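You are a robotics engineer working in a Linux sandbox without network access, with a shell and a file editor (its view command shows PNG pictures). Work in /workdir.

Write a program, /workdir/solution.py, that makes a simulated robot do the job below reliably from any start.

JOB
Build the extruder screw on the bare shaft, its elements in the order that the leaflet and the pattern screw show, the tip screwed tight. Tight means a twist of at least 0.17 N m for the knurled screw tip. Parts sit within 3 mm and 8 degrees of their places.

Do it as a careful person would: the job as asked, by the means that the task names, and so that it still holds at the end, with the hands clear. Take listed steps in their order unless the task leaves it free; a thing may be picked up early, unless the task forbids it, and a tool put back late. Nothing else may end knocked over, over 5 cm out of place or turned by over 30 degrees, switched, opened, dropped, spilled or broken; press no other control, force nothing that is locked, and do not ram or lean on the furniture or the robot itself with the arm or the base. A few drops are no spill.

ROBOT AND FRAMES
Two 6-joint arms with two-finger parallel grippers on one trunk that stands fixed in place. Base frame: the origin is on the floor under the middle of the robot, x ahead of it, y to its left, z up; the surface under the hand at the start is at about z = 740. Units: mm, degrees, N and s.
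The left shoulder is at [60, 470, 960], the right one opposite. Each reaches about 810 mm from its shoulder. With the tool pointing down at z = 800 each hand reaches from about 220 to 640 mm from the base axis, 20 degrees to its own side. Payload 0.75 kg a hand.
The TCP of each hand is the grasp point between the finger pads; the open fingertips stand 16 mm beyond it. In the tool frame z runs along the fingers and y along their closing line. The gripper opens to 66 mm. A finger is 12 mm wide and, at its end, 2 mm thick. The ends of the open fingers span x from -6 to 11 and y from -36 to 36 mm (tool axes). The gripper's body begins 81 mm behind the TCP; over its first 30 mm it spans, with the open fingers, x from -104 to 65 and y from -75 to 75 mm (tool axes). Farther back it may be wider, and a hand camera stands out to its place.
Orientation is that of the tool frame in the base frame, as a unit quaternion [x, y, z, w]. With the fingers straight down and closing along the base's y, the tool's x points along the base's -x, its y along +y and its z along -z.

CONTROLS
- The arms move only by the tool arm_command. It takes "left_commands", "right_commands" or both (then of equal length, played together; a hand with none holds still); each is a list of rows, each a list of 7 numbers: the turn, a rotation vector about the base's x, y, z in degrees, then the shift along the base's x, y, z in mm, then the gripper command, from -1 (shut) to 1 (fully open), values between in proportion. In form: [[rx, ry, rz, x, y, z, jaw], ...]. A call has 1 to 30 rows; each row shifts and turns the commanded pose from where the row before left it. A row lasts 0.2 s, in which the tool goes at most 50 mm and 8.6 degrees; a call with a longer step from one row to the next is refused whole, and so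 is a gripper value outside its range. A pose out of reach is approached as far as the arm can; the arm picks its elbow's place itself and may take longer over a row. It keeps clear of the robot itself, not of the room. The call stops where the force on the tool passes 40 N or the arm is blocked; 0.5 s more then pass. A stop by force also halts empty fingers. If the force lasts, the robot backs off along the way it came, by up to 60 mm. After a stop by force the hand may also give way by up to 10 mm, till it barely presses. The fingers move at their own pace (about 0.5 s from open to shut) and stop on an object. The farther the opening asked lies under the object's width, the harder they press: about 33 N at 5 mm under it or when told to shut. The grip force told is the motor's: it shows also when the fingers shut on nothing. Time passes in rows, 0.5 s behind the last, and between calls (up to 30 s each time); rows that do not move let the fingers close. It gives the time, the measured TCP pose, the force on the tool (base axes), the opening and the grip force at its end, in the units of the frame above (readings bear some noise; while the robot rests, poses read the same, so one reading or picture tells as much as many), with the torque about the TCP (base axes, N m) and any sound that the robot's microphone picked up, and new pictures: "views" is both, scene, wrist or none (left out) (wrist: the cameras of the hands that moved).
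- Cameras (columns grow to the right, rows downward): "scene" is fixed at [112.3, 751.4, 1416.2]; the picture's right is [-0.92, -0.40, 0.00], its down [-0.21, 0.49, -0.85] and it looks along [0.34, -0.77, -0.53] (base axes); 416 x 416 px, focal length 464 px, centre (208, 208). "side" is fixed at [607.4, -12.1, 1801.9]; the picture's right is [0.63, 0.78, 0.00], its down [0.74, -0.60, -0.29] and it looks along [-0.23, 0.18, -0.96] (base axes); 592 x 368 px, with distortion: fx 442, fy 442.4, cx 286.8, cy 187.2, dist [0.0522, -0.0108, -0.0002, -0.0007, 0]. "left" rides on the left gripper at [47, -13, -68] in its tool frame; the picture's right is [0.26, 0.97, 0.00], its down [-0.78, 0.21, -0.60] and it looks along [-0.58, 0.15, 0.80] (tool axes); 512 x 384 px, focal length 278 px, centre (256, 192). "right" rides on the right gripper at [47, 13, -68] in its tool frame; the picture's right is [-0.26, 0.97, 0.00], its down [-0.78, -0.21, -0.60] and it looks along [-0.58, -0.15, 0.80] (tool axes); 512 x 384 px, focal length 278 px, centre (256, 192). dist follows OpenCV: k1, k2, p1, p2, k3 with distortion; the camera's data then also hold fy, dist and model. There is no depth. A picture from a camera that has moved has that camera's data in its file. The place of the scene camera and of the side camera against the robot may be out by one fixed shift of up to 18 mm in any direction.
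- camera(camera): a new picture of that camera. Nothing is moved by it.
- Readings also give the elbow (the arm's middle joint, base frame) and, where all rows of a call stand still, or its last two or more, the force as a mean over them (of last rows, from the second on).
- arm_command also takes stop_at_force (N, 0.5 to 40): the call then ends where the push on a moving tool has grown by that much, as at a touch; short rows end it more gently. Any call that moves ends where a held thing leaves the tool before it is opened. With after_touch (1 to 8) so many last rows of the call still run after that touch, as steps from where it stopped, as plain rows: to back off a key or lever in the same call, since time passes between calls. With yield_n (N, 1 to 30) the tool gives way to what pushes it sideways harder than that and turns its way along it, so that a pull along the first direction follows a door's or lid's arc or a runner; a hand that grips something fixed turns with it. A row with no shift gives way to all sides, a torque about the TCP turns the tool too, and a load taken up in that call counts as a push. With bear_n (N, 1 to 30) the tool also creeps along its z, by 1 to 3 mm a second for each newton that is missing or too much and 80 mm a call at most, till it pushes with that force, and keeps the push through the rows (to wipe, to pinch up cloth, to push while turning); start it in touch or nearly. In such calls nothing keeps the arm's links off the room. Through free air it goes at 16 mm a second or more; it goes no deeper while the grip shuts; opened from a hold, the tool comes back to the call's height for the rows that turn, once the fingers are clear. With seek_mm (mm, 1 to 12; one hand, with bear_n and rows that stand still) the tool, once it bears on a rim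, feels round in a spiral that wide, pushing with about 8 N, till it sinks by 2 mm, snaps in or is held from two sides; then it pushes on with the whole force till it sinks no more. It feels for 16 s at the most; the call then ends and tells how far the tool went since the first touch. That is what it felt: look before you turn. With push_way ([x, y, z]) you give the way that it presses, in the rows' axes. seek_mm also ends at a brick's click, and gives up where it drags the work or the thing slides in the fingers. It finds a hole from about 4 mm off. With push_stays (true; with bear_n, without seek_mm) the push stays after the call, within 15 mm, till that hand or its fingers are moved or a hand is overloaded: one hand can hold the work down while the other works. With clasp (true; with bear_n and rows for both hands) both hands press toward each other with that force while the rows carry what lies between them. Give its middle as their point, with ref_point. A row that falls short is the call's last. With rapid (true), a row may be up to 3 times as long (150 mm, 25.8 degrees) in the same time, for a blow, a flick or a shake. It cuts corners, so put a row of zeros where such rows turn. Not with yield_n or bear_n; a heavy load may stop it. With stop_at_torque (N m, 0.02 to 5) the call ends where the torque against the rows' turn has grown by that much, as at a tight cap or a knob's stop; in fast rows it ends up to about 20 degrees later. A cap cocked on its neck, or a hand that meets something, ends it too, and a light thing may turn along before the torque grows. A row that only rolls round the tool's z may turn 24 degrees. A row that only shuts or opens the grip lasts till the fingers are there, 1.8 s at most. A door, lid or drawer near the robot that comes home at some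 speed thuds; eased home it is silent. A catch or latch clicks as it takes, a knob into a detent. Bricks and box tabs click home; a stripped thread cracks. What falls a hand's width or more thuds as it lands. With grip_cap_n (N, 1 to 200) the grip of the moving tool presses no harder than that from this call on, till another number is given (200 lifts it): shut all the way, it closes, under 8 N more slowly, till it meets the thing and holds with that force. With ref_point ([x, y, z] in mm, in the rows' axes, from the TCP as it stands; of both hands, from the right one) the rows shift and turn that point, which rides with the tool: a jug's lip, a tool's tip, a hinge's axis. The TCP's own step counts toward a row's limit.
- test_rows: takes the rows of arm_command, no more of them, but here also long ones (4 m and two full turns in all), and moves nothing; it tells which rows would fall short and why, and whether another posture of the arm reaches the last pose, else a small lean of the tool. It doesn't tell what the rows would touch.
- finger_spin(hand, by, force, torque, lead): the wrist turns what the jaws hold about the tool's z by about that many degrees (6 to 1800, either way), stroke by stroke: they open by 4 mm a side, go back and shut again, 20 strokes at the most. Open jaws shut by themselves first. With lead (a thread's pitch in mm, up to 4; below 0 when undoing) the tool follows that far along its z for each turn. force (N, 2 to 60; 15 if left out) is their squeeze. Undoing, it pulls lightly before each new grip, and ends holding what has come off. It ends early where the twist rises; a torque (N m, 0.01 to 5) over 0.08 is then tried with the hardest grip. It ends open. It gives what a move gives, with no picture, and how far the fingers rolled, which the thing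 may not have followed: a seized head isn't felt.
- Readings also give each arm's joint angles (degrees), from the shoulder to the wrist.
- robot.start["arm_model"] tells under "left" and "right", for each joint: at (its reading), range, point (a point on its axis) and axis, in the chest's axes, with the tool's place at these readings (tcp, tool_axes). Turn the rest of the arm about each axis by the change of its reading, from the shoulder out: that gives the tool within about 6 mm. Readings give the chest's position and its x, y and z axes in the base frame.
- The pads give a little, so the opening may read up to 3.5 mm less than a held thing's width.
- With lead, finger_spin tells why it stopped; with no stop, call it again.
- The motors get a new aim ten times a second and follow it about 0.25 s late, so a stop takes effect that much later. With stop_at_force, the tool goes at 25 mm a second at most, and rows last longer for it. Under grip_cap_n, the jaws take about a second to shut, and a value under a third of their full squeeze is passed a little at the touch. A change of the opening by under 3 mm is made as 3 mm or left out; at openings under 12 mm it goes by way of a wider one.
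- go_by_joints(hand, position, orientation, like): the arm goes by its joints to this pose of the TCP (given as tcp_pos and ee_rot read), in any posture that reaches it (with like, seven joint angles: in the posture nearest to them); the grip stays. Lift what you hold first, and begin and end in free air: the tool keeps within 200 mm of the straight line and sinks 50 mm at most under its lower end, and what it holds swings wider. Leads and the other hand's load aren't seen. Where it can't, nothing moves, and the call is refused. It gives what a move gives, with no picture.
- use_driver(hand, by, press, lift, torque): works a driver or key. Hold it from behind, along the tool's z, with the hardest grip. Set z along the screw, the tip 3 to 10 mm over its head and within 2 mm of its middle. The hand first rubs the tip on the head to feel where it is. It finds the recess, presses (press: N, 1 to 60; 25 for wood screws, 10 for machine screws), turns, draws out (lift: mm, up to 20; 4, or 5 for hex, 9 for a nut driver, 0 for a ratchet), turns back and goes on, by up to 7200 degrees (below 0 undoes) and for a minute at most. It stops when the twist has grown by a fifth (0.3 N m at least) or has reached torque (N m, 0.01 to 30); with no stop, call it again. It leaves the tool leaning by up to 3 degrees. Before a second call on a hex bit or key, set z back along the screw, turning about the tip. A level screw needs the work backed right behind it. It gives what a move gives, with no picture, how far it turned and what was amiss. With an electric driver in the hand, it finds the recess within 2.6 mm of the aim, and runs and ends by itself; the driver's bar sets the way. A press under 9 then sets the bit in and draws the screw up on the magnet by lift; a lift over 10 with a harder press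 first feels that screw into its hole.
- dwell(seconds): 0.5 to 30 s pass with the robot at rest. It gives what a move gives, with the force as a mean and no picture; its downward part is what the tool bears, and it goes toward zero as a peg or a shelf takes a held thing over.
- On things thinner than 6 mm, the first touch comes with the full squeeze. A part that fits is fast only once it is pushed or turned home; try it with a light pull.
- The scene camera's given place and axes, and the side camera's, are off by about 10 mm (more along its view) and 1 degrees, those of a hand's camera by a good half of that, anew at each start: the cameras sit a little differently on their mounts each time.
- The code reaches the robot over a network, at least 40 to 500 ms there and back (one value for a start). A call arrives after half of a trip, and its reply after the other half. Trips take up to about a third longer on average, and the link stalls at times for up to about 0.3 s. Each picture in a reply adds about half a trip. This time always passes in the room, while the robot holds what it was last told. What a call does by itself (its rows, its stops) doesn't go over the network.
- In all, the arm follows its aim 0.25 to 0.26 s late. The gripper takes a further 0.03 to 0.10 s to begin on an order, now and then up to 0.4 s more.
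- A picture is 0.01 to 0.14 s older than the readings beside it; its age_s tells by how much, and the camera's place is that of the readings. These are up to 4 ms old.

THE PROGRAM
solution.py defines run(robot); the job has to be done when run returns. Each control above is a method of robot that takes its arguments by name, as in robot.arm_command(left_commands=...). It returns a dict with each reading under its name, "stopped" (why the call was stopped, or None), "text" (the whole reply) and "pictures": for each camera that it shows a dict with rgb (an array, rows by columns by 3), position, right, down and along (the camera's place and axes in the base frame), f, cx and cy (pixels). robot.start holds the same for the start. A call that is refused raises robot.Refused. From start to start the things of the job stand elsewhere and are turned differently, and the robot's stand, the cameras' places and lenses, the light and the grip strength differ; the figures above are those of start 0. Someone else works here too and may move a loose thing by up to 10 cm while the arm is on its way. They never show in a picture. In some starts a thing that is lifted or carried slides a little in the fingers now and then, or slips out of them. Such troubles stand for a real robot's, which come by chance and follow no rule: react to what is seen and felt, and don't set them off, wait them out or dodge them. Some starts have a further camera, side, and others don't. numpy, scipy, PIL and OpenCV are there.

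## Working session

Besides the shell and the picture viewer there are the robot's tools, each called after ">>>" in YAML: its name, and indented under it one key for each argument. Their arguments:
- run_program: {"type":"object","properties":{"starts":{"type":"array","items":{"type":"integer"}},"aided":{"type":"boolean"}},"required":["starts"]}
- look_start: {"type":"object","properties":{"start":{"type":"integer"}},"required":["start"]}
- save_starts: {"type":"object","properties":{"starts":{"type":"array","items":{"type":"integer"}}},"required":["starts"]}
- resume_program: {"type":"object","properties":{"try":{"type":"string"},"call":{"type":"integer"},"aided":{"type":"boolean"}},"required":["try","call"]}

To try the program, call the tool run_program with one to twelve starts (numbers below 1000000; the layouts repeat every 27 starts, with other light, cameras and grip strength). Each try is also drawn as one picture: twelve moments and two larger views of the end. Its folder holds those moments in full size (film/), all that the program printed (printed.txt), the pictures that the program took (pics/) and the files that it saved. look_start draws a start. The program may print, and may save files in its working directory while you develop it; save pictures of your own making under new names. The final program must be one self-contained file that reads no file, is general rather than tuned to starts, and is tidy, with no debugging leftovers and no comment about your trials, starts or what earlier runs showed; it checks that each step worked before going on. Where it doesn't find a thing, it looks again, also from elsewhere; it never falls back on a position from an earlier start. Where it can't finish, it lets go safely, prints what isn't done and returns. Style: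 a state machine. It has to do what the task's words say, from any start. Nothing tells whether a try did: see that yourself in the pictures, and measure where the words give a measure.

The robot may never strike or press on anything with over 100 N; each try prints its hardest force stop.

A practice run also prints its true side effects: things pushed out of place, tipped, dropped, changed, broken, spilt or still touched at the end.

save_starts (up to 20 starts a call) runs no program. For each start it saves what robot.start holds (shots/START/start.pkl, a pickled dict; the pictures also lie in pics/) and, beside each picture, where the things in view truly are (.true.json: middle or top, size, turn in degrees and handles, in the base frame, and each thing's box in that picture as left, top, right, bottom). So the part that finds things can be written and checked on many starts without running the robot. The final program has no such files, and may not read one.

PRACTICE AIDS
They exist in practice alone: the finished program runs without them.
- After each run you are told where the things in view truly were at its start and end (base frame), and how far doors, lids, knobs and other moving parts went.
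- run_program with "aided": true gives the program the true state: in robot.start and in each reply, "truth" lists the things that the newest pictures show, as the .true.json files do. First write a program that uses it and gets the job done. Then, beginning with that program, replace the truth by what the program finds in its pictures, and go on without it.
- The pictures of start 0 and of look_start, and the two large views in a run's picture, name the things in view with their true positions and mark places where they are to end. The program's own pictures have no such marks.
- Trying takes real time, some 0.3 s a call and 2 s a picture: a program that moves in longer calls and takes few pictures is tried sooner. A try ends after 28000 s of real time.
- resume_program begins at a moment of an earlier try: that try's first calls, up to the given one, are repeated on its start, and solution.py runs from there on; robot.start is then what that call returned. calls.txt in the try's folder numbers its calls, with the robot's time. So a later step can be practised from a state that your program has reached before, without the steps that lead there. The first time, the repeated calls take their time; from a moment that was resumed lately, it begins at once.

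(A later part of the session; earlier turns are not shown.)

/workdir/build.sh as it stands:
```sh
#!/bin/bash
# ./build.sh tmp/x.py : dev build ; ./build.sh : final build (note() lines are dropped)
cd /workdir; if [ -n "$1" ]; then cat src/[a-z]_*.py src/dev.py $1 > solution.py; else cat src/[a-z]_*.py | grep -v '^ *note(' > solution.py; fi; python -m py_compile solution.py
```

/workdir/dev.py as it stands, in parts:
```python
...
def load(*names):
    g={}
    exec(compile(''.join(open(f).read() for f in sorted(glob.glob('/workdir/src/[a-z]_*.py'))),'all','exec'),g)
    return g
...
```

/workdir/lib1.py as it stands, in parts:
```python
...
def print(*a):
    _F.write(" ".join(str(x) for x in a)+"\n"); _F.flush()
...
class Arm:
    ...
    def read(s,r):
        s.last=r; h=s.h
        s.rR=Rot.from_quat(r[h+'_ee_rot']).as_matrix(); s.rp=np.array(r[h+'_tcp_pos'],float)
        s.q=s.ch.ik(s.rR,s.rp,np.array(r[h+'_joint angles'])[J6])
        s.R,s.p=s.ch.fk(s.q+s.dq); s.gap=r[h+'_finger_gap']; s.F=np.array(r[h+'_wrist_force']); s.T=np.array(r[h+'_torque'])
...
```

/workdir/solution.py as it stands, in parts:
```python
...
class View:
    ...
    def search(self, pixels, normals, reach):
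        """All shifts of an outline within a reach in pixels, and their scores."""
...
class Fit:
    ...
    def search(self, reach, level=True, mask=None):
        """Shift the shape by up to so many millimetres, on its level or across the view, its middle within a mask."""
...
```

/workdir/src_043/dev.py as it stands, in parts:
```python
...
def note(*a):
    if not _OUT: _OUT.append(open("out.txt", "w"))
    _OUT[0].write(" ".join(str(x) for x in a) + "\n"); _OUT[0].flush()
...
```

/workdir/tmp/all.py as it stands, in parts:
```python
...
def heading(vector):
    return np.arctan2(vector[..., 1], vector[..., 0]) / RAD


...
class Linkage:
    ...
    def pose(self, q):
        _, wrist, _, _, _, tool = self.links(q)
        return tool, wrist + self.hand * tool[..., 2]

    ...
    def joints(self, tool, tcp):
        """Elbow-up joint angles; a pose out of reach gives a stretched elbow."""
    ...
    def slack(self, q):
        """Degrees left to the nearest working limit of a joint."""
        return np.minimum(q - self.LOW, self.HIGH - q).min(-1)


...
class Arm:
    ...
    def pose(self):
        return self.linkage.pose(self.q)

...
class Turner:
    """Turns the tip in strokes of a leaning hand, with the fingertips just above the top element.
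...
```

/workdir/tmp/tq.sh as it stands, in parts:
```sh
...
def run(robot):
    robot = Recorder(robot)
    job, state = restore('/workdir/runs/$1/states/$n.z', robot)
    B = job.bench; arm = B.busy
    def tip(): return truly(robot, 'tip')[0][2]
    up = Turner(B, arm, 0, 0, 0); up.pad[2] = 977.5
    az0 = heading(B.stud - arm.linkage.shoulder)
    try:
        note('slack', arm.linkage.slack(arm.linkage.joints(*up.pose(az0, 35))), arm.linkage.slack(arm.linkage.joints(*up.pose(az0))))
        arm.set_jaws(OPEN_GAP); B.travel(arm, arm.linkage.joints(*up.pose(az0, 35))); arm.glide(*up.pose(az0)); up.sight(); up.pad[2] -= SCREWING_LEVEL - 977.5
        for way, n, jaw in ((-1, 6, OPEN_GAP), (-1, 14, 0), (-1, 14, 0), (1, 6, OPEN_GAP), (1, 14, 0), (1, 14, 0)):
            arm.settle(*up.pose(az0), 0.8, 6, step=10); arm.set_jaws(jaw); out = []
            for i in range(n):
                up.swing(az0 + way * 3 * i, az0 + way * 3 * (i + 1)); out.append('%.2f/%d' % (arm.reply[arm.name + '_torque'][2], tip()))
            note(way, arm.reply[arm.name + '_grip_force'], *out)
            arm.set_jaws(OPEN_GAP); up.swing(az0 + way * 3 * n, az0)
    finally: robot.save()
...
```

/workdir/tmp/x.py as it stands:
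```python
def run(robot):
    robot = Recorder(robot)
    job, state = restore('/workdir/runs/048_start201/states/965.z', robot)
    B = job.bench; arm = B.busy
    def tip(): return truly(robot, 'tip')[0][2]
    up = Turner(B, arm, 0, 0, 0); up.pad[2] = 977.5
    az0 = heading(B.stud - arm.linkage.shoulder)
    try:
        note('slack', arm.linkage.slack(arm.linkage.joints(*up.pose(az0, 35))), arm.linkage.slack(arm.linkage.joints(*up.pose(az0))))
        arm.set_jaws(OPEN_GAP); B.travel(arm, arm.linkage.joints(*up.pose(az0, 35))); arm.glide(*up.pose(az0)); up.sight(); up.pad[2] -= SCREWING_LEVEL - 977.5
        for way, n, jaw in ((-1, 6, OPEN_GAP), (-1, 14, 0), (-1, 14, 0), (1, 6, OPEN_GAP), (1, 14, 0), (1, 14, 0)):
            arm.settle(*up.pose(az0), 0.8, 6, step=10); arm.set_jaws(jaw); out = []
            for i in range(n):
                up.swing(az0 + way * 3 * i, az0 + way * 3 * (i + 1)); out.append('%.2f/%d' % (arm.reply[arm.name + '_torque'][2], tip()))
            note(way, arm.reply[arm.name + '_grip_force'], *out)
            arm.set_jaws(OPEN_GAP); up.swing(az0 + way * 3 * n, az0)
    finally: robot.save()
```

```bash
cd /workdir; cat runs/050_start201/out.txt; tmp/tq.sh 048_start205
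```

```text
slack -13.776558340040111 8.280580812020872
sight tip 0.64 0.2 [334.56   1.92 981.2 ] [337.44   3.15 957.93] 0.76 [([340.0, 0.0, 980.0], 0, 64.0)]
-1 0.1 0.04/64 -0.03/64 -0.01/64 -0.04/64 0.01/64 0.04/64
-1 20.2 0.25/64 0.21/64 0.18/64 0.10/64 0.14/64 0.11/64 0.00/64 0.05/64 0.02/64 0.05/64 0.19/64 0.29/64 0.29/64 0.21/64
-1 20.0 0.18/64 0.18/64 0.24/64 0.31/64 0.21/64 0.13/64 0.23/64 0.04/64 0.10/64 0.00/64 0.09/64 0.13/64 0.17/64 0.26/64
1 0.1 0.00/64 -0.04/64 0.02/64 0.01/64 0.03/64 -0.01/64
1 20.5 -0.12/64 -0.12/64 -0.22/64 -0.18/64 -0.24/64 -0.18/64 -0.14/64 -0.08/64 -0.09/64 -0.11/64 -0.07/64 -0.09/64 -0.10/64 -0.16/64
1 20.2 -0.10/64 -0.25/64 -0.22/64 -0.27/64 -0.31/64 -0.27/64 -0.20/64 -0.01/64 -0.14/64 -0.11/64 -0.15/64 -0.23/64 -0.06/64 -0.09/64
914
```

```bash
cd /workdir; grep "^STATE finish" runs/048_start205/out.txt runs/049_start212/out.txt runs/048_start202/out.txt runs/042_start57/out.txt runs/041_start81/out.txt
```

```text
runs/048_start205/out.txt:STATE finish 914 84
runs/049_start212/out.txt:STATE finish 921 94
runs/048_start202/out.txt:STATE finish 979 98
runs/042_start57/out.txt:STATE finish 913 125
runs/041_start81/out.txt:STATE finish 999 88
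```

>>> resume_program:
  try: "048_start205"
  call: 914
  aided: true

```text
start 205: the program crashed; ended at 1875 s after 39 calls; force stops 0; side effects: es tip is still touched; picture: runs/051_start205/film.png
truly, at the start (base frame, mm): feed element middle [293.0, 232.0, 752.0], turned -30.0 degrees; feed element middle [259.0, -237.0, 752.0], turned 52.0 degrees; metering element middle [261.0, -55.0, 748.0], turned -13.0 degrees; kneading block middle [482.0, 121.0, 750.0], turned -150.0 degrees; kneading block middle [303.0, 46.0, 750.0], turned -41.0 degrees; reverse element middle [353.0, 77.0, 746.0], turned 87.0 degrees; feed element middle [397.0, -104.0, 752.0], turned -138.0 degrees; metering element middle [435.0, 254.0, 748.0], turned 161.0 degrees; toothed mixer middle [497.0, 66.0, 747.0], turned -15.0 degrees; metering element middle [273.0, 286.0, 748.0], turned 98.0 degrees; metering element middle [517.0, 201.0, 748.0], turned -148.0 degrees; knurled screw tip middle [311.0, -192.0, 752.0], turned 39.0 degrees
truly, at the end (base frame, mm): feed element middle [390.0, 0.0, 892.0], turned -90.0 degrees; feed element middle [390.0, 0.0, 800.0], turned -90.0 degrees; metering element middle [390.0, 0.0, 820.0], turned -90.0 degrees; kneading block middle [390.0, 0.0, 858.0], turned -90.0 degrees; kneading block middle [390.0, 0.0, 838.0], turned -90.0 degrees; reverse element middle [390.0, 0.0, 874.0], turned 90.0 degrees; feed element middle [390.0, 0.0, 776.0], turned -90.0 degrees; metering element middle [390.0, 0.0, 912.0], turned 92.0 degrees; toothed mixer middle [390.0, 0.0, 927.0], turned -90.0 degrees; metering element middle [390.0, 0.0, 958.0], turned -91.0 degrees; metering element middle [390.0, 0.0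, 942.0], turned -91.0 degrees; knurled screw tip middle [390.0, 0.0, 980.0], turned 60.0 degrees; leaflet middle [714.0, 77.0, 873.0], turned -80.0 degrees
Traceback (most recent call last):
  File "solution.py", line 2230, in run
    up.swing(az0 + way * 3 * i, az0 + way * 3 * (i + 1)); out.append('%.2f/%d' % (arm.reply[arm.name + '_torque'][2], tip()))
    ~~~~~~~~^^^^^^^^^^^^^^^^^^^^^^^^^^^^^^^^^^^^^^^^^^^^
  File "solution.py", line 1823, in swing
    self.arm.follow(path[1:], path[0], learn=False)
    ~~~~~~~~~~~~~~~^^^^^^^^^^^^^^^^^^^^^^^^^^^^^^^^
  File "solution.py", line 376, in follow
    self.send(rows + [np.zeros(6)] * int(min(1.5 * np.abs(after - before).max(), 5)))
    ~~~~~~~~~^^^^^^^^^^^^^^^^^^^^^^^^^^^^^^^^^^^^^^^^^^^^^^^^^^^^^^^^^^^^^^^^^^^^^^^^
  File "solution.py", line 360, in send
    raise Trouble(f"{self.name} arm: {reply['stopped'] or 'a pose is out of reach'}")
<run_path>.Trouble: right arm: stopped in row 3 (right hand): the held thing left the tool; the commanded pose is now the measured one
```

```bash
cd /workdir; cat runs/051_start205/out.txt; tmp/tq.sh 048_start202
```

```text
slack -16.760909995280706 -16.7609099952807
sight tip 0.55 0.19 [391.03   1.61 980.23] [392.18   2.48 956.17] 1.56 [([390.0, 0.0, 980.0], 0, 59.0)]
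-1 0.1 0.05/59 0.02/59 0.04/59 0.06/59 0.01/59 0.07/59
979
```

```bash
cd /workdir; python - <<'E'
s=open('tmp/tq.sh').read()
s=s.replace("""    up = Turner(B, arm, 0, 0, 0); up.pad[2] = 977.5
    az0 = heading(B.stud - arm.linkage.shoulder)
""","""    def ok(arm, lean):
        t = Turner(B, arm, lean, 0, 0); az = heading(B.stud - arm.linkage.shoulder)
        return arm.linkage.slack(arm.linkage.joints(*t.pose(az + np.arange(-33, 34, 11.0)))).min() > -3 and arm.linkage.slack(arm.linkage.joints(*t.pose(az, 22))) > -4
    lean, arm = next((lean, a) for lean in range(0, 40, 2) for a in B.arms if ok(a, lean)); note(lean, arm.name)
    up = Turner(B, arm, lean, 0, 0); up.pad[2] = 978.5
    az0 = heading(B.stud - arm.linkage.shoulder)
""").replace("az0, 35)","az0, 22)").replace("SCREWING_LEVEL - 977.5","0").replace(", 14, 0)",", 11, 0)")
open('tmp/tq.sh','w').write(s)
E
tmp/tq.sh 048_start205
```

```text
914
```

>>> resume_program:
  try: "048_start205"
  call: 914
  aided: true

```text
start 205: the program ran to its end; ended at 1976 s after 101 calls; force stops 0; side effects: none; picture: runs/052_start205/film.png
truly, at the start (base frame, mm): feed element middle [293.0, 232.0, 752.0], turned -30.0 degrees; feed element middle [259.0, -237.0, 752.0], turned 52.0 degrees; metering element middle [261.0, -55.0, 748.0], turned -13.0 degrees; kneading block middle [482.0, 121.0, 750.0], turned -150.0 degrees; kneading block middle [303.0, 46.0, 750.0], turned -41.0 degrees; reverse element middle [353.0, 77.0, 746.0], turned 87.0 degrees; feed element middle [397.0, -104.0, 752.0], turned -138.0 degrees; metering element middle [435.0, 254.0, 748.0], turned 161.0 degrees; toothed mixer middle [497.0, 66.0, 747.0], turned -15.0 degrees; metering element middle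 [273.0, 286.0, 748.0], turned 98.0 degrees; metering element middle [517.0, 201.0, 748.0], turned -148.0 degrees; knurled screw tip middle [311.0, -192.0, 752.0], turned 39.0 degrees
truly, at the end (base frame, mm): feed element middle [390.0, 0.0, 892.0], turned -90.0 degrees; feed element middle [390.0, 0.0, 800.0], turned -90.0 degrees; metering element middle [390.0, 0.0, 820.0], turned -90.0 degrees; kneading block middle [390.0, 0.0, 858.0], turned -90.0 degrees; kneading block middle [390.0, 0.0, 838.0], turned -90.0 degrees; reverse element middle [390.0, 0.0, 874.0], turned 90.0 degrees; feed element middle [390.0, 0.0, 776.0], turned -90.0 degrees; metering element middle [390.0, 0.0, 912.0], turned 92.0 degrees; toothed mixer middle [390.0, 0.0, 927.0], turned -89.0 degrees; metering element middle [390.0, 0.0, 958.0], turned -90.0 degrees; metering element middle [390.0, 0.0, 942.0], turned -90.0 degrees; knurled screw tip middle [390.0, 0.0, 980.0], turned 59.0 degrees; leaflet middle [714.0, 77.0, 873.0], turned -80.0 degrees
```

```bash
cd /workdir; cat runs/052_start205/out.txt; tmp/tq.sh 048_start202
```

```text
8 left
slack 1.5970405169981063 8.837425757721817
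sight tip 0.57 0.23 [391.69   3.63 980.72] [391.81   3.47 956.97] 1.25 [([390.0, 0.0, 980.0], 0, 59.0)]
-1 0.0 0.04/59 0.05/59 0.06/59 0.01/59 0.05/59 0.06/59
-1 33.2 0.27/59 0.29/59 0.29/59 0.22/59 0.25/59 0.16/59 0.19/59 0.10/59 0.15/59 0.15/59 0.26/59
-1 32.6 0.21/59 0.31/59 0.17/59 0.15/59 0.09/59 0.02/59 -0.06/59 0.00/59 0.02/59 0.08/59 0.13/59
1 0.0 -0.08/59 -0.05/59 -0.04/59 -0.03/59 -0.03/59 -0.03/59
1 33.0 0.04/59 -0.16/59 -0.15/59 -0.18/59 -0.18/59 -0.20/59 -0.28/59 -0.24/59 -0.19/59 -0.20/59 -0.03/59
1 32.9 0.05/59 -0.10/59 -0.20/59 -0.18/59 -0.20/59 -0.24/59 -0.24/59 -0.26/59 -0.22/59 -0.18/59 -0.11/59
979
```

>>> resume_program:
  try: "048_start202"
  call: 979
  aided: true

```text
start 202: the program ran to its end; ended at 2125 s after 109 calls; force stops 0; side effects: none; picture: runs/053_start202/film.png
truly, at the start (base frame, mm): feed element middle [548.0, -66.0, 752.0], turned -4.0 degrees; feed element middle [258.0, -75.0, 752.0], turned -70.0 degrees; metering element middle [311.0, -116.0, 748.0], turned -177.0 degrees; kneading block middle [379.0, 355.0, 750.0], turned -155.0 degrees; kneading block middle [350.0, 154.0, 750.0], turned -13.0 degrees; reverse element middle [618.0, 196.0, 746.0], turned -52.0 degrees; feed element middle [459.0, -203.0, 752.0], turned 85.0 degrees; metering element middle [427.0, 209.0, 748.0], turned 159.0 degrees; toothed mixer middle [468.0, -49.0, 747.0], turned -142.0 degrees; metering element middle [290.0, 280.0, 748.0], turned 10.0 degrees; metering element middle [304.0, -21.0, 748.0], turned 64.0 degrees; knurled screw tip middle [561.0, 166.0, 752.0], turned -98.0 degrees
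truly, at the end (base frame, mm): feed element middle [440.0, 100.0, 892.0], turned -90.0 degrees; feed element middle [440.0, 100.0, 776.0], turned -90.0 degrees; metering element middle [440.0, 100.0, 958.0], turned -90.0 degrees; kneading block middle [440.0, 100.0, 838.0], turned -90.0 degrees; kneading block middle [440.0, 100.0, 858.0], turned -91.0 degrees; reverse element middle [440.0, 100.0, 874.0], turned -90.0 degrees; feed element middle [440.0, 100.0, 800.0], turned 90.0 degrees; metering element middle [440.0, 100.0, 820.0], turned -91.0 degrees; toothed mixer middle [440.0, 100.0, 927.0], turned -90.0 degrees; metering element middle [440.0, 100.0, 912.0], turned -90.0 degrees; metering element middle [440.0, 100.0, 942.0], turned 90.0 degrees; knurled screw tip middle [440.0, 100.0, 980.0], turned -28.0 degrees; leaflet middle [778.0, 191.0, 873.0], turned -83.0 degrees
```

```bash
cd /workdir; cat runs/053_start202/out.txt; cp final_048.py solution.py
```

```text
0 left
slack 12.152460746918898 18.311581433376887
sight tip 0.63 0.27 [438.51 101.59 981.45] [438.45 101.27 956.55] 2.41 [([440.0, 100.0, 980.0], 0, -29.0)]
-1 0.1 0.03/-29 0.02/-29 0.00/-29 0.01/-29 0.01/-29 0.01/-29
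-1 32.8 0.25/-29 0.21/-29 0.18/-29 0.10/-29 0.16/-29 0.13/-29 0.20/-29 0.33/-29 0.41/-29 0.30/-29 0.39/-29
-1 33.0 0.25/-29 0.20/-29 0.15/-29 0.16/-29 0.17/-29 0.12/-29 0.21/-29 0.27/-29 0.44/-29 0.39/-29 0.40/-29
1 0.1 -0.04/-29 0.00/-29 -0.01/-29 -0.04/-29 0.01/-29 -0.02/-29
1 33.5 -0.17/-29 -0.15/-29 -0.13/-29 -0.12/-29 -0.14/-29 -0.22/-29 -0.32/-28 -0.38/-28 -0.39/-28 -0.35/-28 -0.33/-28
1 32.9 -0.15/-28 -0.14/-28 -0.16/-28 -0.12/-28 -0.14/-28 -0.27/-28 -0.31/-28 -0.35/-28 -0.37/-28 -0.37/-28 -0.38/-28
```

```bash
cd /workdir
./build.sh; cmp solution.py final_048.py; python tmp/lint.py; grep -n "#" solution.py | grep -v "# ------"; grep -n -i "open(\|pickle\|truth\|trial\|start [0-9]\|run [0-9]\|debug\|sleep\|import" solution.py; grep -n "print(" solution.py; cat > tmp/k.py <<'E'
import pickle,glob,re,collections
c=collections.Counter()
for f in glob.glob('/workdir/runs/04[89]_*/log.pkl'):
    for n,k,r in pickle.load(open(f,'rb'))[1]:
        for l in r.get('text','').split('\n'):
            if re.search('sound|heard|crack|thud|click',l): c[re.sub(r'[\d.]+','N',l)[:90]]+=1
print(c.most_common(8))
E
./py tmp/k.py; grep -n '"""' solution.py | sed 's/^\([0-9]*\): */\1 /' | cut -c1-135 | grep -i "seen\|often\|mostly\|usual\|found\|showed\|was \|were " 
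```

```text
unread attrs set()
undefined set()
2157 lines
288:    DIVISIONS = np.repeat([100, 10], 3)  # The robot rounds its rows to these parts of a degree and of a mm.
590:# Corners of a finger's outline as the hand camera sees it: tool frame, with y counted from the pad.
1497:# Grasps of a lying part with the palm over its nose: lean and azimuth from the nose, then the lean that stands it up.
1589:        end_on = np.array(LEANS)[:, None] < -10  # Seen along its axis, a held part doesn't show how it is tilted.
8:import contextlib
9:import heapq
11:import cv2
12:import numpy as np
13:from scipy.spatial.transform import Rotation
1897:                print(f"{state.__name__}: {trouble}")
1946:            print("Not found: " + ", ".join(self.missing()) + ".")
2116:        print("The screw is built and its tip is tight.")
2145:        print("Not done: " + "".join(f"fit the {kind}, " for kind in left) + "tighten the tip.")
2151:            print(f"The hands are not parked: {trouble}")
[('heard: thud', 39)]
282 """Moves one soft arm. Postures are true joint angles: the readings plus the offsets found so far.
640 """Straight edges; each is seen only from the side that its normal points to."""
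704 """Rims and silhouettes seen from a point, with their normals across the line of sight."""
1015 """Maps of the bench from one view: where it is seen, where it is plain, and where a small thing stands."""
1086 """How well a fitted shape's edges and the colour inside them go with a kind in its usual posture."""
1157 """The two arms and everything they have found; takes the pictures and keeps that knowledge up to date."""
1402 """Picture the bench round the shaft until it is all seen twice, or so many new spots are."""
```

```bash
cd /workdir && cmp solution.py final_048.py && echo same && wc -l solution.py && python tmp/lint.py; ls
```

```text
same
2156 solution.py
unread attrs set()
undefined set()
2157 lines
V0.pkl
__pycache__
build.sh
crop.py
dev.py
final_043.py
final_046.py
final_048.py
fingers.pkl
kin.py
layouts.pkl
lib1.py
mont.py
mr.py
old
pics
pnp.pkl
py
runs
shots
solution.py
src
src_036
src_037
src_040
src_043
start0
tmp
vis.py
```

>>> run_program:
  starts: [126,127,128,129,130,131,132,133,134]

```text
start 126: the program ran to its end; ended at 1634 s after 908 calls; force stops 0; side effects: none; picture: runs/054_start126/film.png
truly, at the start (base frame, mm): feed element middle [526.0, 224.0, 752.0], turned -26.0 degrees; feed element middle [567.0, 161.0, 752.0], turned 63.0 degrees; metering element middle [461.0, -39.0, 748.0], turned 81.0 degrees; kneading block middle [455.0, 329.0, 750.0], turned -146.0 degrees; kneading block middle [401.0, 67.0, 750.0], turned 44.0 degrees; reverse element middle [370.0, 271.0, 746.0], turned 144.0 degrees; feed element middle [447.0, -167.0, 752.0], turned 166.0 degrees; metering element middle [413.0, 124.0, 748.0], turned -96.0 degrees; toothed mixer middle [453.0, 263.0, 747.0], turned -158.0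 degrees; metering element middle [307.0, 169.0, 748.0], turned -104.0 degrees; metering element middle [529.0, 306.0, 748.0], turned -43.0 degrees; knurled screw tip middle [335.0, -106.0, 752.0], turned -73.0 degrees
truly, at the end (base frame, mm): feed element middle [490.0, 50.0, 800.0], turned -90.0 degrees; feed element middle [490.0, 50.0, 776.0], turned 90.0 degrees; metering element middle [490.0, 50.0, 958.0], turned 89.0 degrees; kneading block middle [490.0, 50.0, 838.0], turned -90.0 degrees; kneading block middle [490.0, 50.0, 858.0], turned 90.0 degrees; reverse element middle [490.0, 50.0, 874.0], turned -90.0 degrees; feed element middle [490.0, 50.0, 892.0], turned 89.0 degrees; metering element middle [490.0, 50.0, 912.0], turned -91.0 degrees; toothed mixer middle [490.0, 50.0, 927.0], turned -91.0 degrees; metering element middle [490.0, 50.0, 942.0], turned -91.0 degrees; metering element middle [490.0, 50.0, 820.0], turned -90.0 degrees; knurled screw tip middle [490.0, 50.0, 980.0], turned 67.0 degrees
thread: the tip's thread doesn't take
The screw is built and its tip is tight.

start 127: the program ran to its end; ended at 1821 s after 929 calls; force stops 0; side effects: none; picture: runs/054_start127/film.png
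truly, at the start (base frame, mm): feed element middle [323.0, 126.0, 752.0], turned 87.0 degrees; feed element middle [522.0, -128.0, 752.0], turned 16.0 degrees; metering element middle [590.0, -105.0, 748.0], turned -63.0 degrees; kneading block middle [287.0, 238.0, 750.0], turned 42.0 degrees; kneading block middle [608.0, -254.0, 750.0], turned 67.0 degrees; reverse element middle [506.0, 164.0, 746.0], turned 73.0 degrees; feed element middle [462.0, -125.0, 752.0], turned 164.0 degrees; metering element middle [561.0, 119.0, 748.0], turned 137.0 degrees; toothed mixer middle [425.0, -336.0, 747.0], turned -78.0 degrees; metering element middle [445.0, 136.0, 748.0], turned -70.0 degrees; metering element middle [600.0, -24.0, 748.0], turned -99.0 degrees; knurled screw tip middle [393.0, -245.0, 752.0], turned 4.0 degrees
truly, at the end (base frame, mm): feed element middle [490.0, 0.0, 892.0], turned 92.0 degrees; feed element middle [490.0, 0.0, 800.0], turned 90.0 degrees; metering element middle [490.0, 0.0, 820.0], turned -90.0 degrees; kneading block middle [490.0, 0.0, 858.0], turned -88.0 degrees; kneading block middle [490.0, 0.0, 838.0], turned 90.0 degrees; reverse element middle [490.0, 0.0, 874.0], turned 92.0 degrees; feed element middle [490.0, 0.0, 776.0], turned -90.0 degrees; metering element middle [490.0, 0.0, 912.0], turned 90.0 degrees; toothed mixer middle [490.0, 0.0, 927.0], turned -89.0 degrees; metering element middle [490.0, 0.0, 942.0], turned -90.0 degrees; metering element middle [490.0, 0.0, 958.0], turned -90.0 degrees; knurled screw tip middle [490.0, 0.0, 980.0], turned 129.0 degrees
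pick: the feed is no longer where it was
The screw is built and its tip is tight.

start 128: the program ran to its end; ended at 1971 s after 964 calls; force stops 0; side effects: none; picture: runs/054_start128/film.png
truly, at the start (base frame, mm): feed element middle [522.0, 385.0, 752.0], turned -170.0 degrees; feed element middle [342.0, -119.0, 752.0], turned -101.0 degrees; metering element middle [366.0, -257.0, 748.0], turned 46.0 degrees; kneading block middle [543.0, 144.0, 750.0], turned 12.0 degrees; kneading block middle [489.0, 8.0, 750.0], turned -95.0 degrees; reverse element middle [291.0, 26.0, 746.0], turned 127.0 degrees; feed element middle [285.0, -98.0, 752.0], turned 13.0 degrees; metering element middle [493.0, 63.0, 748.0], turned 20.0 degrees; toothed mixer middle [263.0, -28.0, 747.0], turned 74.0 degrees; metering element middle [359.0, -8.0, 748.0], turned 160.0 degrees; metering element middle [314.0, 102.0, 748.0], turned 66.0 degrees; knurled screw tip middle [291.0, 163.0, 752.0], turned -14.0 degrees
truly, at the end (base frame, mm): feed element middle [390.0, 100.0, 776.0], turned -89.0 degrees; feed element middle [390.0, 100.0, 892.0], turned -90.0 degrees; metering element middle [390.0, 100.0, 958.0], turned 89.0 degrees; kneading block middle [390.0, 100.0, 838.0], turned -90.0 degrees; kneading block middle [390.0, 100.0, 858.0], turned -90.0 degrees; reverse element middle [390.0, 100.0, 874.0], turned 90.0 degrees; feed element middle [390.0, 100.0, 800.0], turned 92.0 degrees; metering element middle [390.0, 100.0, 942.0], turned 89.0 degrees; toothed mixer middle [390.0, 100.0, 927.0], turned 90.0 degrees; metering element middle [390.0, 100.0, 820.0], turned 90.0 degrees; metering element middle [390.0, 100.0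, 912.0], turned 93.0 degrees; knurled screw tip middle [390.0, 100.0, 980.0], turned -83.0 degrees
The screw is built and its tip is tight.

start 129: the program ran to its end; ended at 1995 s after 1060 calls; force stops 0; side effects: none; picture: runs/054_start129/film.png
truly, at the start (base frame, mm): feed element middle [296.0, 8.0, 752.0], turned 145.0 degrees; feed element middle [476.0, 113.0, 752.0], turned -74.0 degrees; metering element middle [469.0, -64.0, 748.0], turned 137.0 degrees; kneading block middle [349.0, 154.0, 750.0], turned 73.0 degrees; kneading block middle [397.0, -180.0, 750.0], turned -122.0 degrees; reverse element middle [373.0, 206.0, 746.0], turned 168.0 degrees; feed element middle [255.0, 66.0, 752.0], turned 149.0 degrees; metering element middle [345.0, 301.0, 748.0], turned 20.0 degrees; toothed mixer middle [224.0, -13.0, 747.0], turned 39.0 degrees; metering element middle [258.0, 131.0, 748.0], turned 111.0 degrees; metering element middle [384.0, -63.0, 748.0], turned 144.0 degrees; knurled screw tip middle [486.0, -124.0, 752.0], turned 105.0 degrees
truly, at the end (base frame, mm): feed element middle [390.0, 50.0, 800.0], turned 90.0 degrees; feed element middle [390.0, 50.0, 776.0], turned -90.0 degrees; metering element middle [390.0, 50.0, 958.0], turned 90.0 degrees; kneading block middle [390.0, 50.0, 838.0], turned -91.0 degrees; kneading block middle [390.0, 50.0, 858.0], turned -91.0 degrees; reverse element middle [390.0, 50.0, 874.0], turned -91.0 degrees; feed element middle [390.0, 50.0, 892.0], turned -91.0 degrees; metering element middle [390.0, 50.0, 820.0], turned 90.0 degrees; toothed mixer middle [390.0, 50.0, 927.0], turned 93.0 degrees; metering element middle [390.0, 50.0, 912.0], turned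 -91.0 degrees; metering element middle [390.0, 50.0, 942.0], turned 90.0 degrees; knurled screw tip middle [390.0, 50.0, 980.0], turned -77.0 degrees
pick: right arm: stopped in row 9 (right hand): the held thing left the tool; the commanded pose is now the measured one
The screw is built and its tip is tight.

start 130: the program ran to its end; ended at 1741 s after 996 calls; force stops 0; side effects: none; picture: runs/054_start130/film.png
truly, at the start (base frame, mm): feed element middle [456.0, 190.0, 752.0], turned 158.0 degrees; feed element middle [391.0, -466.0, 752.0], turned -83.0 degrees; metering element middle [282.0, -213.0, 748.0], turned 86.0 degrees; kneading block middle [547.0, -151.0, 750.0], turned -33.0 degrees; kneading block middle [324.0, -579.0, 750.0], turned -64.0 degrees; reverse element middle [347.0, -6.0, 746.0], turned 3.0 degrees; feed element middle [332.0, -90.0, 752.0], turned 44.0 degrees; metering element middle [535.0, -65.0, 748.0], turned 18.0 degrees; toothed mixer middle [350.0, -283.0, 747.0], turned 19.0 degrees; metering element middle [276.0, -27.0, 748.0], turned -53.0 degrees; metering element middle [287.0, -272.0, 748.0], turned -148.0 degrees; knurled screw tip middle [401.0, -38.0, 752.0], turned -138.0 degrees
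truly, at the end (base frame, mm): feed element middle [390.0, -200.0, 892.0], turned -89.0 degrees; feed element middle [390.0, -200.0, 800.0], turned 90.0 degrees; metering element middle [390.0, -200.0, 912.0], turned -89.0 degrees; kneading block middle [390.0, -200.0, 858.0], turned -90.0 degrees; kneading block middle [390.0, -200.0, 838.0], turned 90.0 degrees; reverse element middle [390.0, -200.0, 874.0], turned -89.0 degrees; feed element middle [390.0, -200.0, 776.0], turned 90.0 degrees; metering element middle [390.0, -200.0, 958.0], turned 90.0 degrees; toothed mixer middle [390.0, -200.0, 927.0], turned -90.0 degrees; metering element middle [390.0, -200.0, 820.0], turned 90.0 degrees; metering element middle [390.0, -200.0, 942.0], turned -91.0 degrees; knurled screw tip middle [390.0, -200.0, 980.0], turned 46.0 degrees
The screw is built and its tip is tight.

start 131: the program ran to its end; ended at 1754 s after 922 calls; force stops 0; side effects: none; picture: runs/054_start131/film.png
truly, at the start (base frame, mm): feed element middle [388.0, 67.0, 752.0], turned 70.0 degrees; feed element middle [527.0, 237.0, 752.0], turned -170.0 degrees; metering element middle [556.0, 184.0, 748.0], turned -138.0 degrees; kneading block middle [625.0, 89.0, 750.0], turned -175.0 degrees; kneading block middle [313.0, 160.0, 750.0], turned 166.0 degrees; reverse element middle [606.0, 205.0, 746.0], turned 80.0 degrees; feed element middle [346.0, -50.0, 752.0], turned 54.0 degrees; metering element middle [314.0, 343.0, 748.0], turned 83.0 degrees; toothed mixer middle [496.0, -33.0, 747.0], turned 13.0 degrees; metering element middle [405.0, 230.0, 748.0], turned 92.0 degrees; metering element middle [395.0, 382.0, 748.0], turned 62.0 degrees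; knurled screw tip middle [452.0, 42.0, 752.0], turned -36.0 degrees
truly, at the end (base frame, mm): feed element middle [440.0, 150.0, 892.0], turned -91.0 degrees; feed element middle [440.0, 150.0, 776.0], turned -90.0 degrees; metering element middle [440.0, 150.0, 942.0], turned -91.0 degrees; kneading block middle [440.0, 150.0, 858.0], turned -91.0 degrees; kneading block middle [440.0, 150.0, 838.0], turned 89.0 degrees; reverse element middle [440.0, 150.0, 874.0], turned 89.0 degrees; feed element middle [440.0, 150.0, 800.0], turned 90.0 degrees; metering element middle [440.0, 150.0, 912.0], turned -90.0 degrees; toothed mixer middle [440.0, 150.0, 927.0], turned 90.0 degrees; metering element middle [440.0, 150.0, 958.0], turned -90.0 degrees; metering element middle [440.0, 150.0, 820.0], turned -91.0 degrees; knurled screw tip middle [440.0, 150.0, 980.0], turned 72.0 degrees
pick: the metering is no longer where it was
The screw is built and its tip is tight.

start 132: the program ran to its end; ended at 1917 s after 981 calls; force stops 0; side effects: none; picture: runs/054_start132/film.png
truly, at the start (base frame, mm): feed element middle [557.0, 93.0, 752.0], turned -3.0 degrees; feed element middle [399.0, -257.0, 752.0], turned 141.0 degrees; metering element middle [491.0, 137.0, 748.0], turned -167.0 degrees; kneading block middle [445.0, 248.0, 750.0], turned -37.0 degrees; kneading block middle [547.0, -337.0, 750.0], turned -119.0 degrees; reverse element middle [257.0, 16.0, 746.0], turned -108.0 degrees; feed element middle [328.0, -292.0, 752.0], turned -120.0 degrees; metering element middle [317.0, 79.0, 748.0], turned -174.0 degrees; toothed mixer middle [501.0, -94.0, 747.0], turned -78.0 degrees; metering element middle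 [346.0, 222.0, 748.0], turned 130.0 degrees; metering element middle [602.0, -27.0, 748.0], turned -121.0 degrees; knurled screw tip middle [281.0, -190.0, 752.0], turned 173.0 degrees
truly, at the end (base frame, mm): feed element middle [440.0, 0.0, 892.0], turned -90.0 degrees; feed element middle [440.0, 0.0, 776.0], turned -90.0 degrees; metering element middle [440.0, 0.0, 912.0], turned -90.0 degrees; kneading block middle [440.0, 0.0, 838.0], turned 90.0 degrees; kneading block middle [440.0, 0.0, 858.0], turned -90.0 degrees; reverse element middle [440.0, 0.0, 874.0], turned 90.0 degrees; feed element middle [440.0, 0.0, 800.0], turned -90.0 degrees; metering element middle [440.0, 0.0, 820.0], turned -90.0 degrees; toothed mixer middle [440.0, 0.0, 927.0], turned -90.0 degrees; metering element middle [440.0, 0.0, 942.0], turned 90.0 degrees; metering element middle [440.0, 0.0, 958.0], turned -90.0 degrees; knurled screw tip middle [440.0, 0.0, 980.0], turned 87.0 degrees
The screw is built and its tip is tight.

start 133: the program ran to its end; ended at 1775 s after 1016 calls; force stops 0; side effects: none; picture: runs/054_start133/film.png
truly, at the start (base frame, mm): feed element middle [440.0, 245.0, 752.0], turned -123.0 degrees; feed element middle [568.0, -248.0, 752.0], turned 139.0 degrees; metering element middle [339.0, -170.0, 748.0], turned 179.0 degrees; kneading block middle [478.0, 88.0, 750.0], turned -33.0 degrees; kneading block middle [377.0, -50.0, 750.0], turned 69.0 degrees; reverse element middle [411.0, 68.0, 746.0], turned 60.0 degrees; feed element middle [649.0, -324.0, 752.0], turned 171.0 degrees; metering element middle [294.0, 124.0, 748.0], turned -43.0 degrees; toothed mixer middle [421.0, 7.0, 747.0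], turned -92.0 degrees; metering element middle [489.0, -199.0, 748.0], turned 76.0 degrees; metering element middle [612.0, 125.0, 748.0], turned 164.0 degrees; knurled screw tip middle [432.0, -229.0, 752.0], turned -82.0 degrees
truly, at the end (base frame, mm): feed element middle [490.0, -50.0, 892.0], turned -90.0 degrees; feed element middle [490.0, -50.0, 776.0], turned 89.0 degrees; metering element middle [490.0, -50.0, 820.0], turned -90.0 degrees; kneading block middle [490.0, -50.0, 858.0], turned -90.0 degrees; kneading block middle [490.0, -50.0, 838.0], turned -90.0 degrees; reverse element middle [490.0, -50.0, 874.0], turned 90.0 degrees; feed element middle [490.0, -50.0, 800.0], turned -90.0 degrees; metering element middle [490.0, -50.0, 912.0], turned -90.0 degrees; toothed mixer middle [490.0, -50.0, 927.0], turned -90.0 degrees; metering element middle [490.0, -50.0, 958.0], turned -90.0 degrees; metering element middle [490.0, -50.0, 942.0], turned 90.0 degrees; knurled screw tip middle [490.0, -50.0, 980.0], turned 41.0 degrees
pick: the kneading is no longer where it was
pick: right arm: stopped in row 8 (right hand): the held thing left the tool; the commanded pose is now the measured one
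The screw is built and its tip is tight.

start 134: the program ran to its end; ended at 1752 s after 910 calls; force stops 0; side effects: none; picture: runs/054_start134/film.png
truly, at the start (base frame, mm): feed element middle [532.0, -43.0, 752.0], turned -43.0 degrees; feed element middle [352.0, -221.0, 752.0], turned -10.0 degrees; metering element middle [405.0, -22.0, 748.0], turned 49.0 degrees; kneading block middle [342.0, 86.0, 750.0], turned -159.0 degrees; kneading block middle [579.0, -100.0, 750.0], turned -61.0 degrees; reverse element middle [305.0, 219.0, 746.0], turned -173.0 degrees; feed element middle [422.0, -265.0, 752.0], turned 143.0 degrees; metering element middle [221.0, 75.0, 748.0], turned 130.0 degrees; toothed mixer middle [485.0, -312.0, 747.0], turned 3.0 degrees; metering element middle [304.0, -29.0, 748.0], turned -143.0 degrees; metering element middle [469.0, 148.0, 748.0], turned -56.0 degrees; knurled screw tip middle [303.0, -202.0, 752.0], turned 7.0 degrees
truly, at the end (base frame, mm): feed element middle [390.0, -100.0, 892.0], turned -89.0 degrees; feed element middle [390.0, -100.0, 800.0], turned -91.0 degrees; metering element middle [390.0, -100.0, 942.0], turned 89.0 degrees; kneading block middle [390.0, -100.0, 838.0], turned -89.0 degrees; kneading block middle [390.0, -100.0, 858.0], turned -89.0 degrees; reverse element middle [390.0, -100.0, 874.0], turned -89.0 degrees; feed element middle [390.0, -100.0, 776.0], turned 90.0 degrees; metering element middle [390.0, -100.0, 912.0], turned 90.0 degrees; toothed mixer middle [390.0, -100.0, 927.0], turned -90.0 degrees; metering element middle [390.0, -100.0, 820.0], turned -89.0 degrees; metering element middle [390.0, -100.0, 958.0], turned -89.0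 degrees; knurled screw tip middle [390.0, -100.0, 980.0], turned 177.0 degrees
The screw is built and its tip is tight.
```

View /workdir/runs/054_start129/film.png

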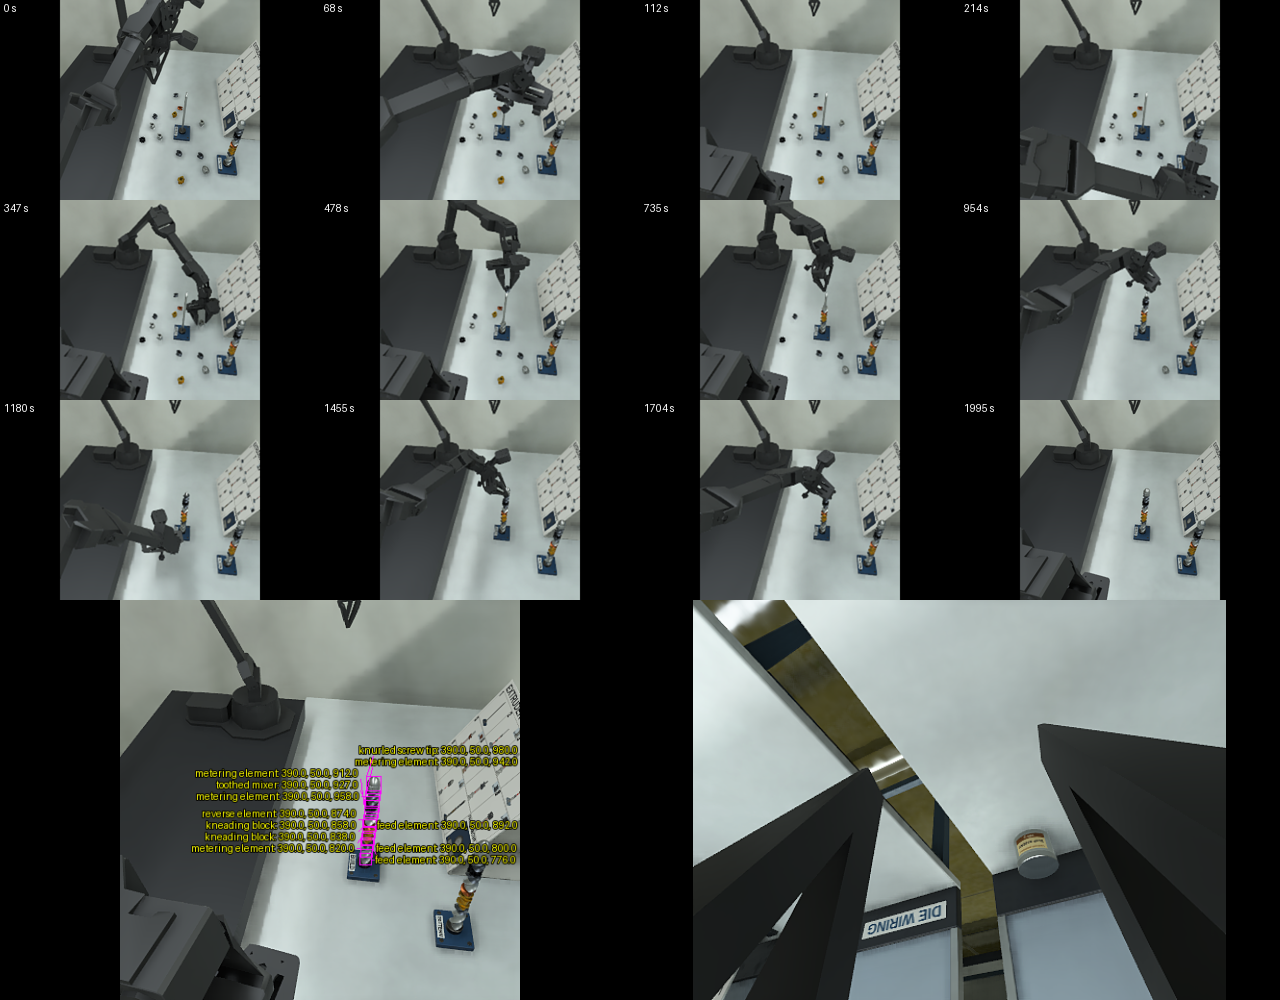

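```bash
cd /workdir && for d in runs/054_*; do echo "== $d"; cat $d/printed.txt | tail -5; grep -ciE "thud" $d/calls.txt; grep -ciE "crack" $d/calls.txt; done; ls runs/054_start129; cat tmp/tq.sh
```

```text
== runs/054_start126
thread: the tip's thread doesn't take
The screw is built and its tip is tight.
0
0
== runs/054_start127
pick: the feed is no longer where it was
The screw is built and its tip is tight.
0
0
== runs/054_start128
The screw is built and its tip is tight.
0
0
== runs/054_start129
pick: right arm: stopped in row 9 (right hand): the held thing left the tool; the commanded pose is now the measured one
The screw is built and its tip is tight.
0
0
== runs/054_start130
The screw is built and its tip is tight.
0
0
== runs/054_start131
pick: the metering is no longer where it was
The screw is built and its tip is tight.
0
0
== runs/054_start132
The screw is built and its tip is tight.
0
0
== runs/054_start133
pick: the kneading is no longer where it was
pick: right arm: stopped in row 8 (right hand): the held thing left the tool; the commanded pose is now the measured one
The screw is built and its tip is tight.
0
0
== runs/054_start134
The screw is built and its tip is tight.
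0
0
calls.txt
film
film.png
pics
printed.txt
solution.py
#!/bin/bash
n=$(grep "^STATE finish" /workdir/runs/$1/out.txt | awk '{print $3}')
cat > /workdir/tmp/x.py <<EE
def run(robot):
    robot = Recorder(robot)
    job, state = restore('/workdir/runs/$1/states/$n.z', robot)
    B = job.bench; arm = B.busy
    def tip(): return truly(robot, 'tip')[0][2]
    def ok(arm, lean):
        t = Turner(B, arm, lean, 0, 0); az = heading(B.stud - arm.linkage.shoulder)
        return arm.linkage.slack(arm.linkage.joints(*t.pose(az + np.arange(-33, 34, 11.0)))).min() > -3 and arm.linkage.slack(arm.linkage.joints(*t.pose(az, 22))) > -4
    lean, arm = next((lean, a) for lean in range(0, 40, 2) for a in B.arms if ok(a, lean)); note(lean, arm.name)
    up = Turner(B, arm, lean, 0, 0); up.pad[2] = 978.5
    az0 = heading(B.stud - arm.linkage.shoulder)
    try:
        note('slack', arm.linkage.slack(arm.linkage.joints(*up.pose(az0, 22))), arm.linkage.slack(arm.linkage.joints(*up.pose(az0))))
        arm.set_jaws(OPEN_GAP); B.travel(arm, arm.linkage.joints(*up.pose(az0, 22))); arm.glide(*up.pose(az0)); up.sight(); up.pad[2] -= 0
        for way, n, jaw in ((-1, 6, OPEN_GAP), (-1, 11, 0), (-1, 11, 0), (1, 6, OPEN_GAP), (1, 11, 0), (1, 11, 0)):
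            arm.settle(*up.pose(az0), 0.8, 6, step=10); arm.set_jaws(jaw); out = []
            for i in range(n):
                up.swing(az0 + way * 3 * i, az0 + way * 3 * (i + 1)); out.append('%.2f/%d' % (arm.reply[arm.name + '_torque'][2], tip()))
            note(way, arm.reply[arm.name + '_grip_force'], *out)
            arm.set_jaws(OPEN_GAP); up.swing(az0 + way * 3 * n, az0)
    finally: robot.save()
EE
/workdir/build.sh tmp/x.py; echo $n
```

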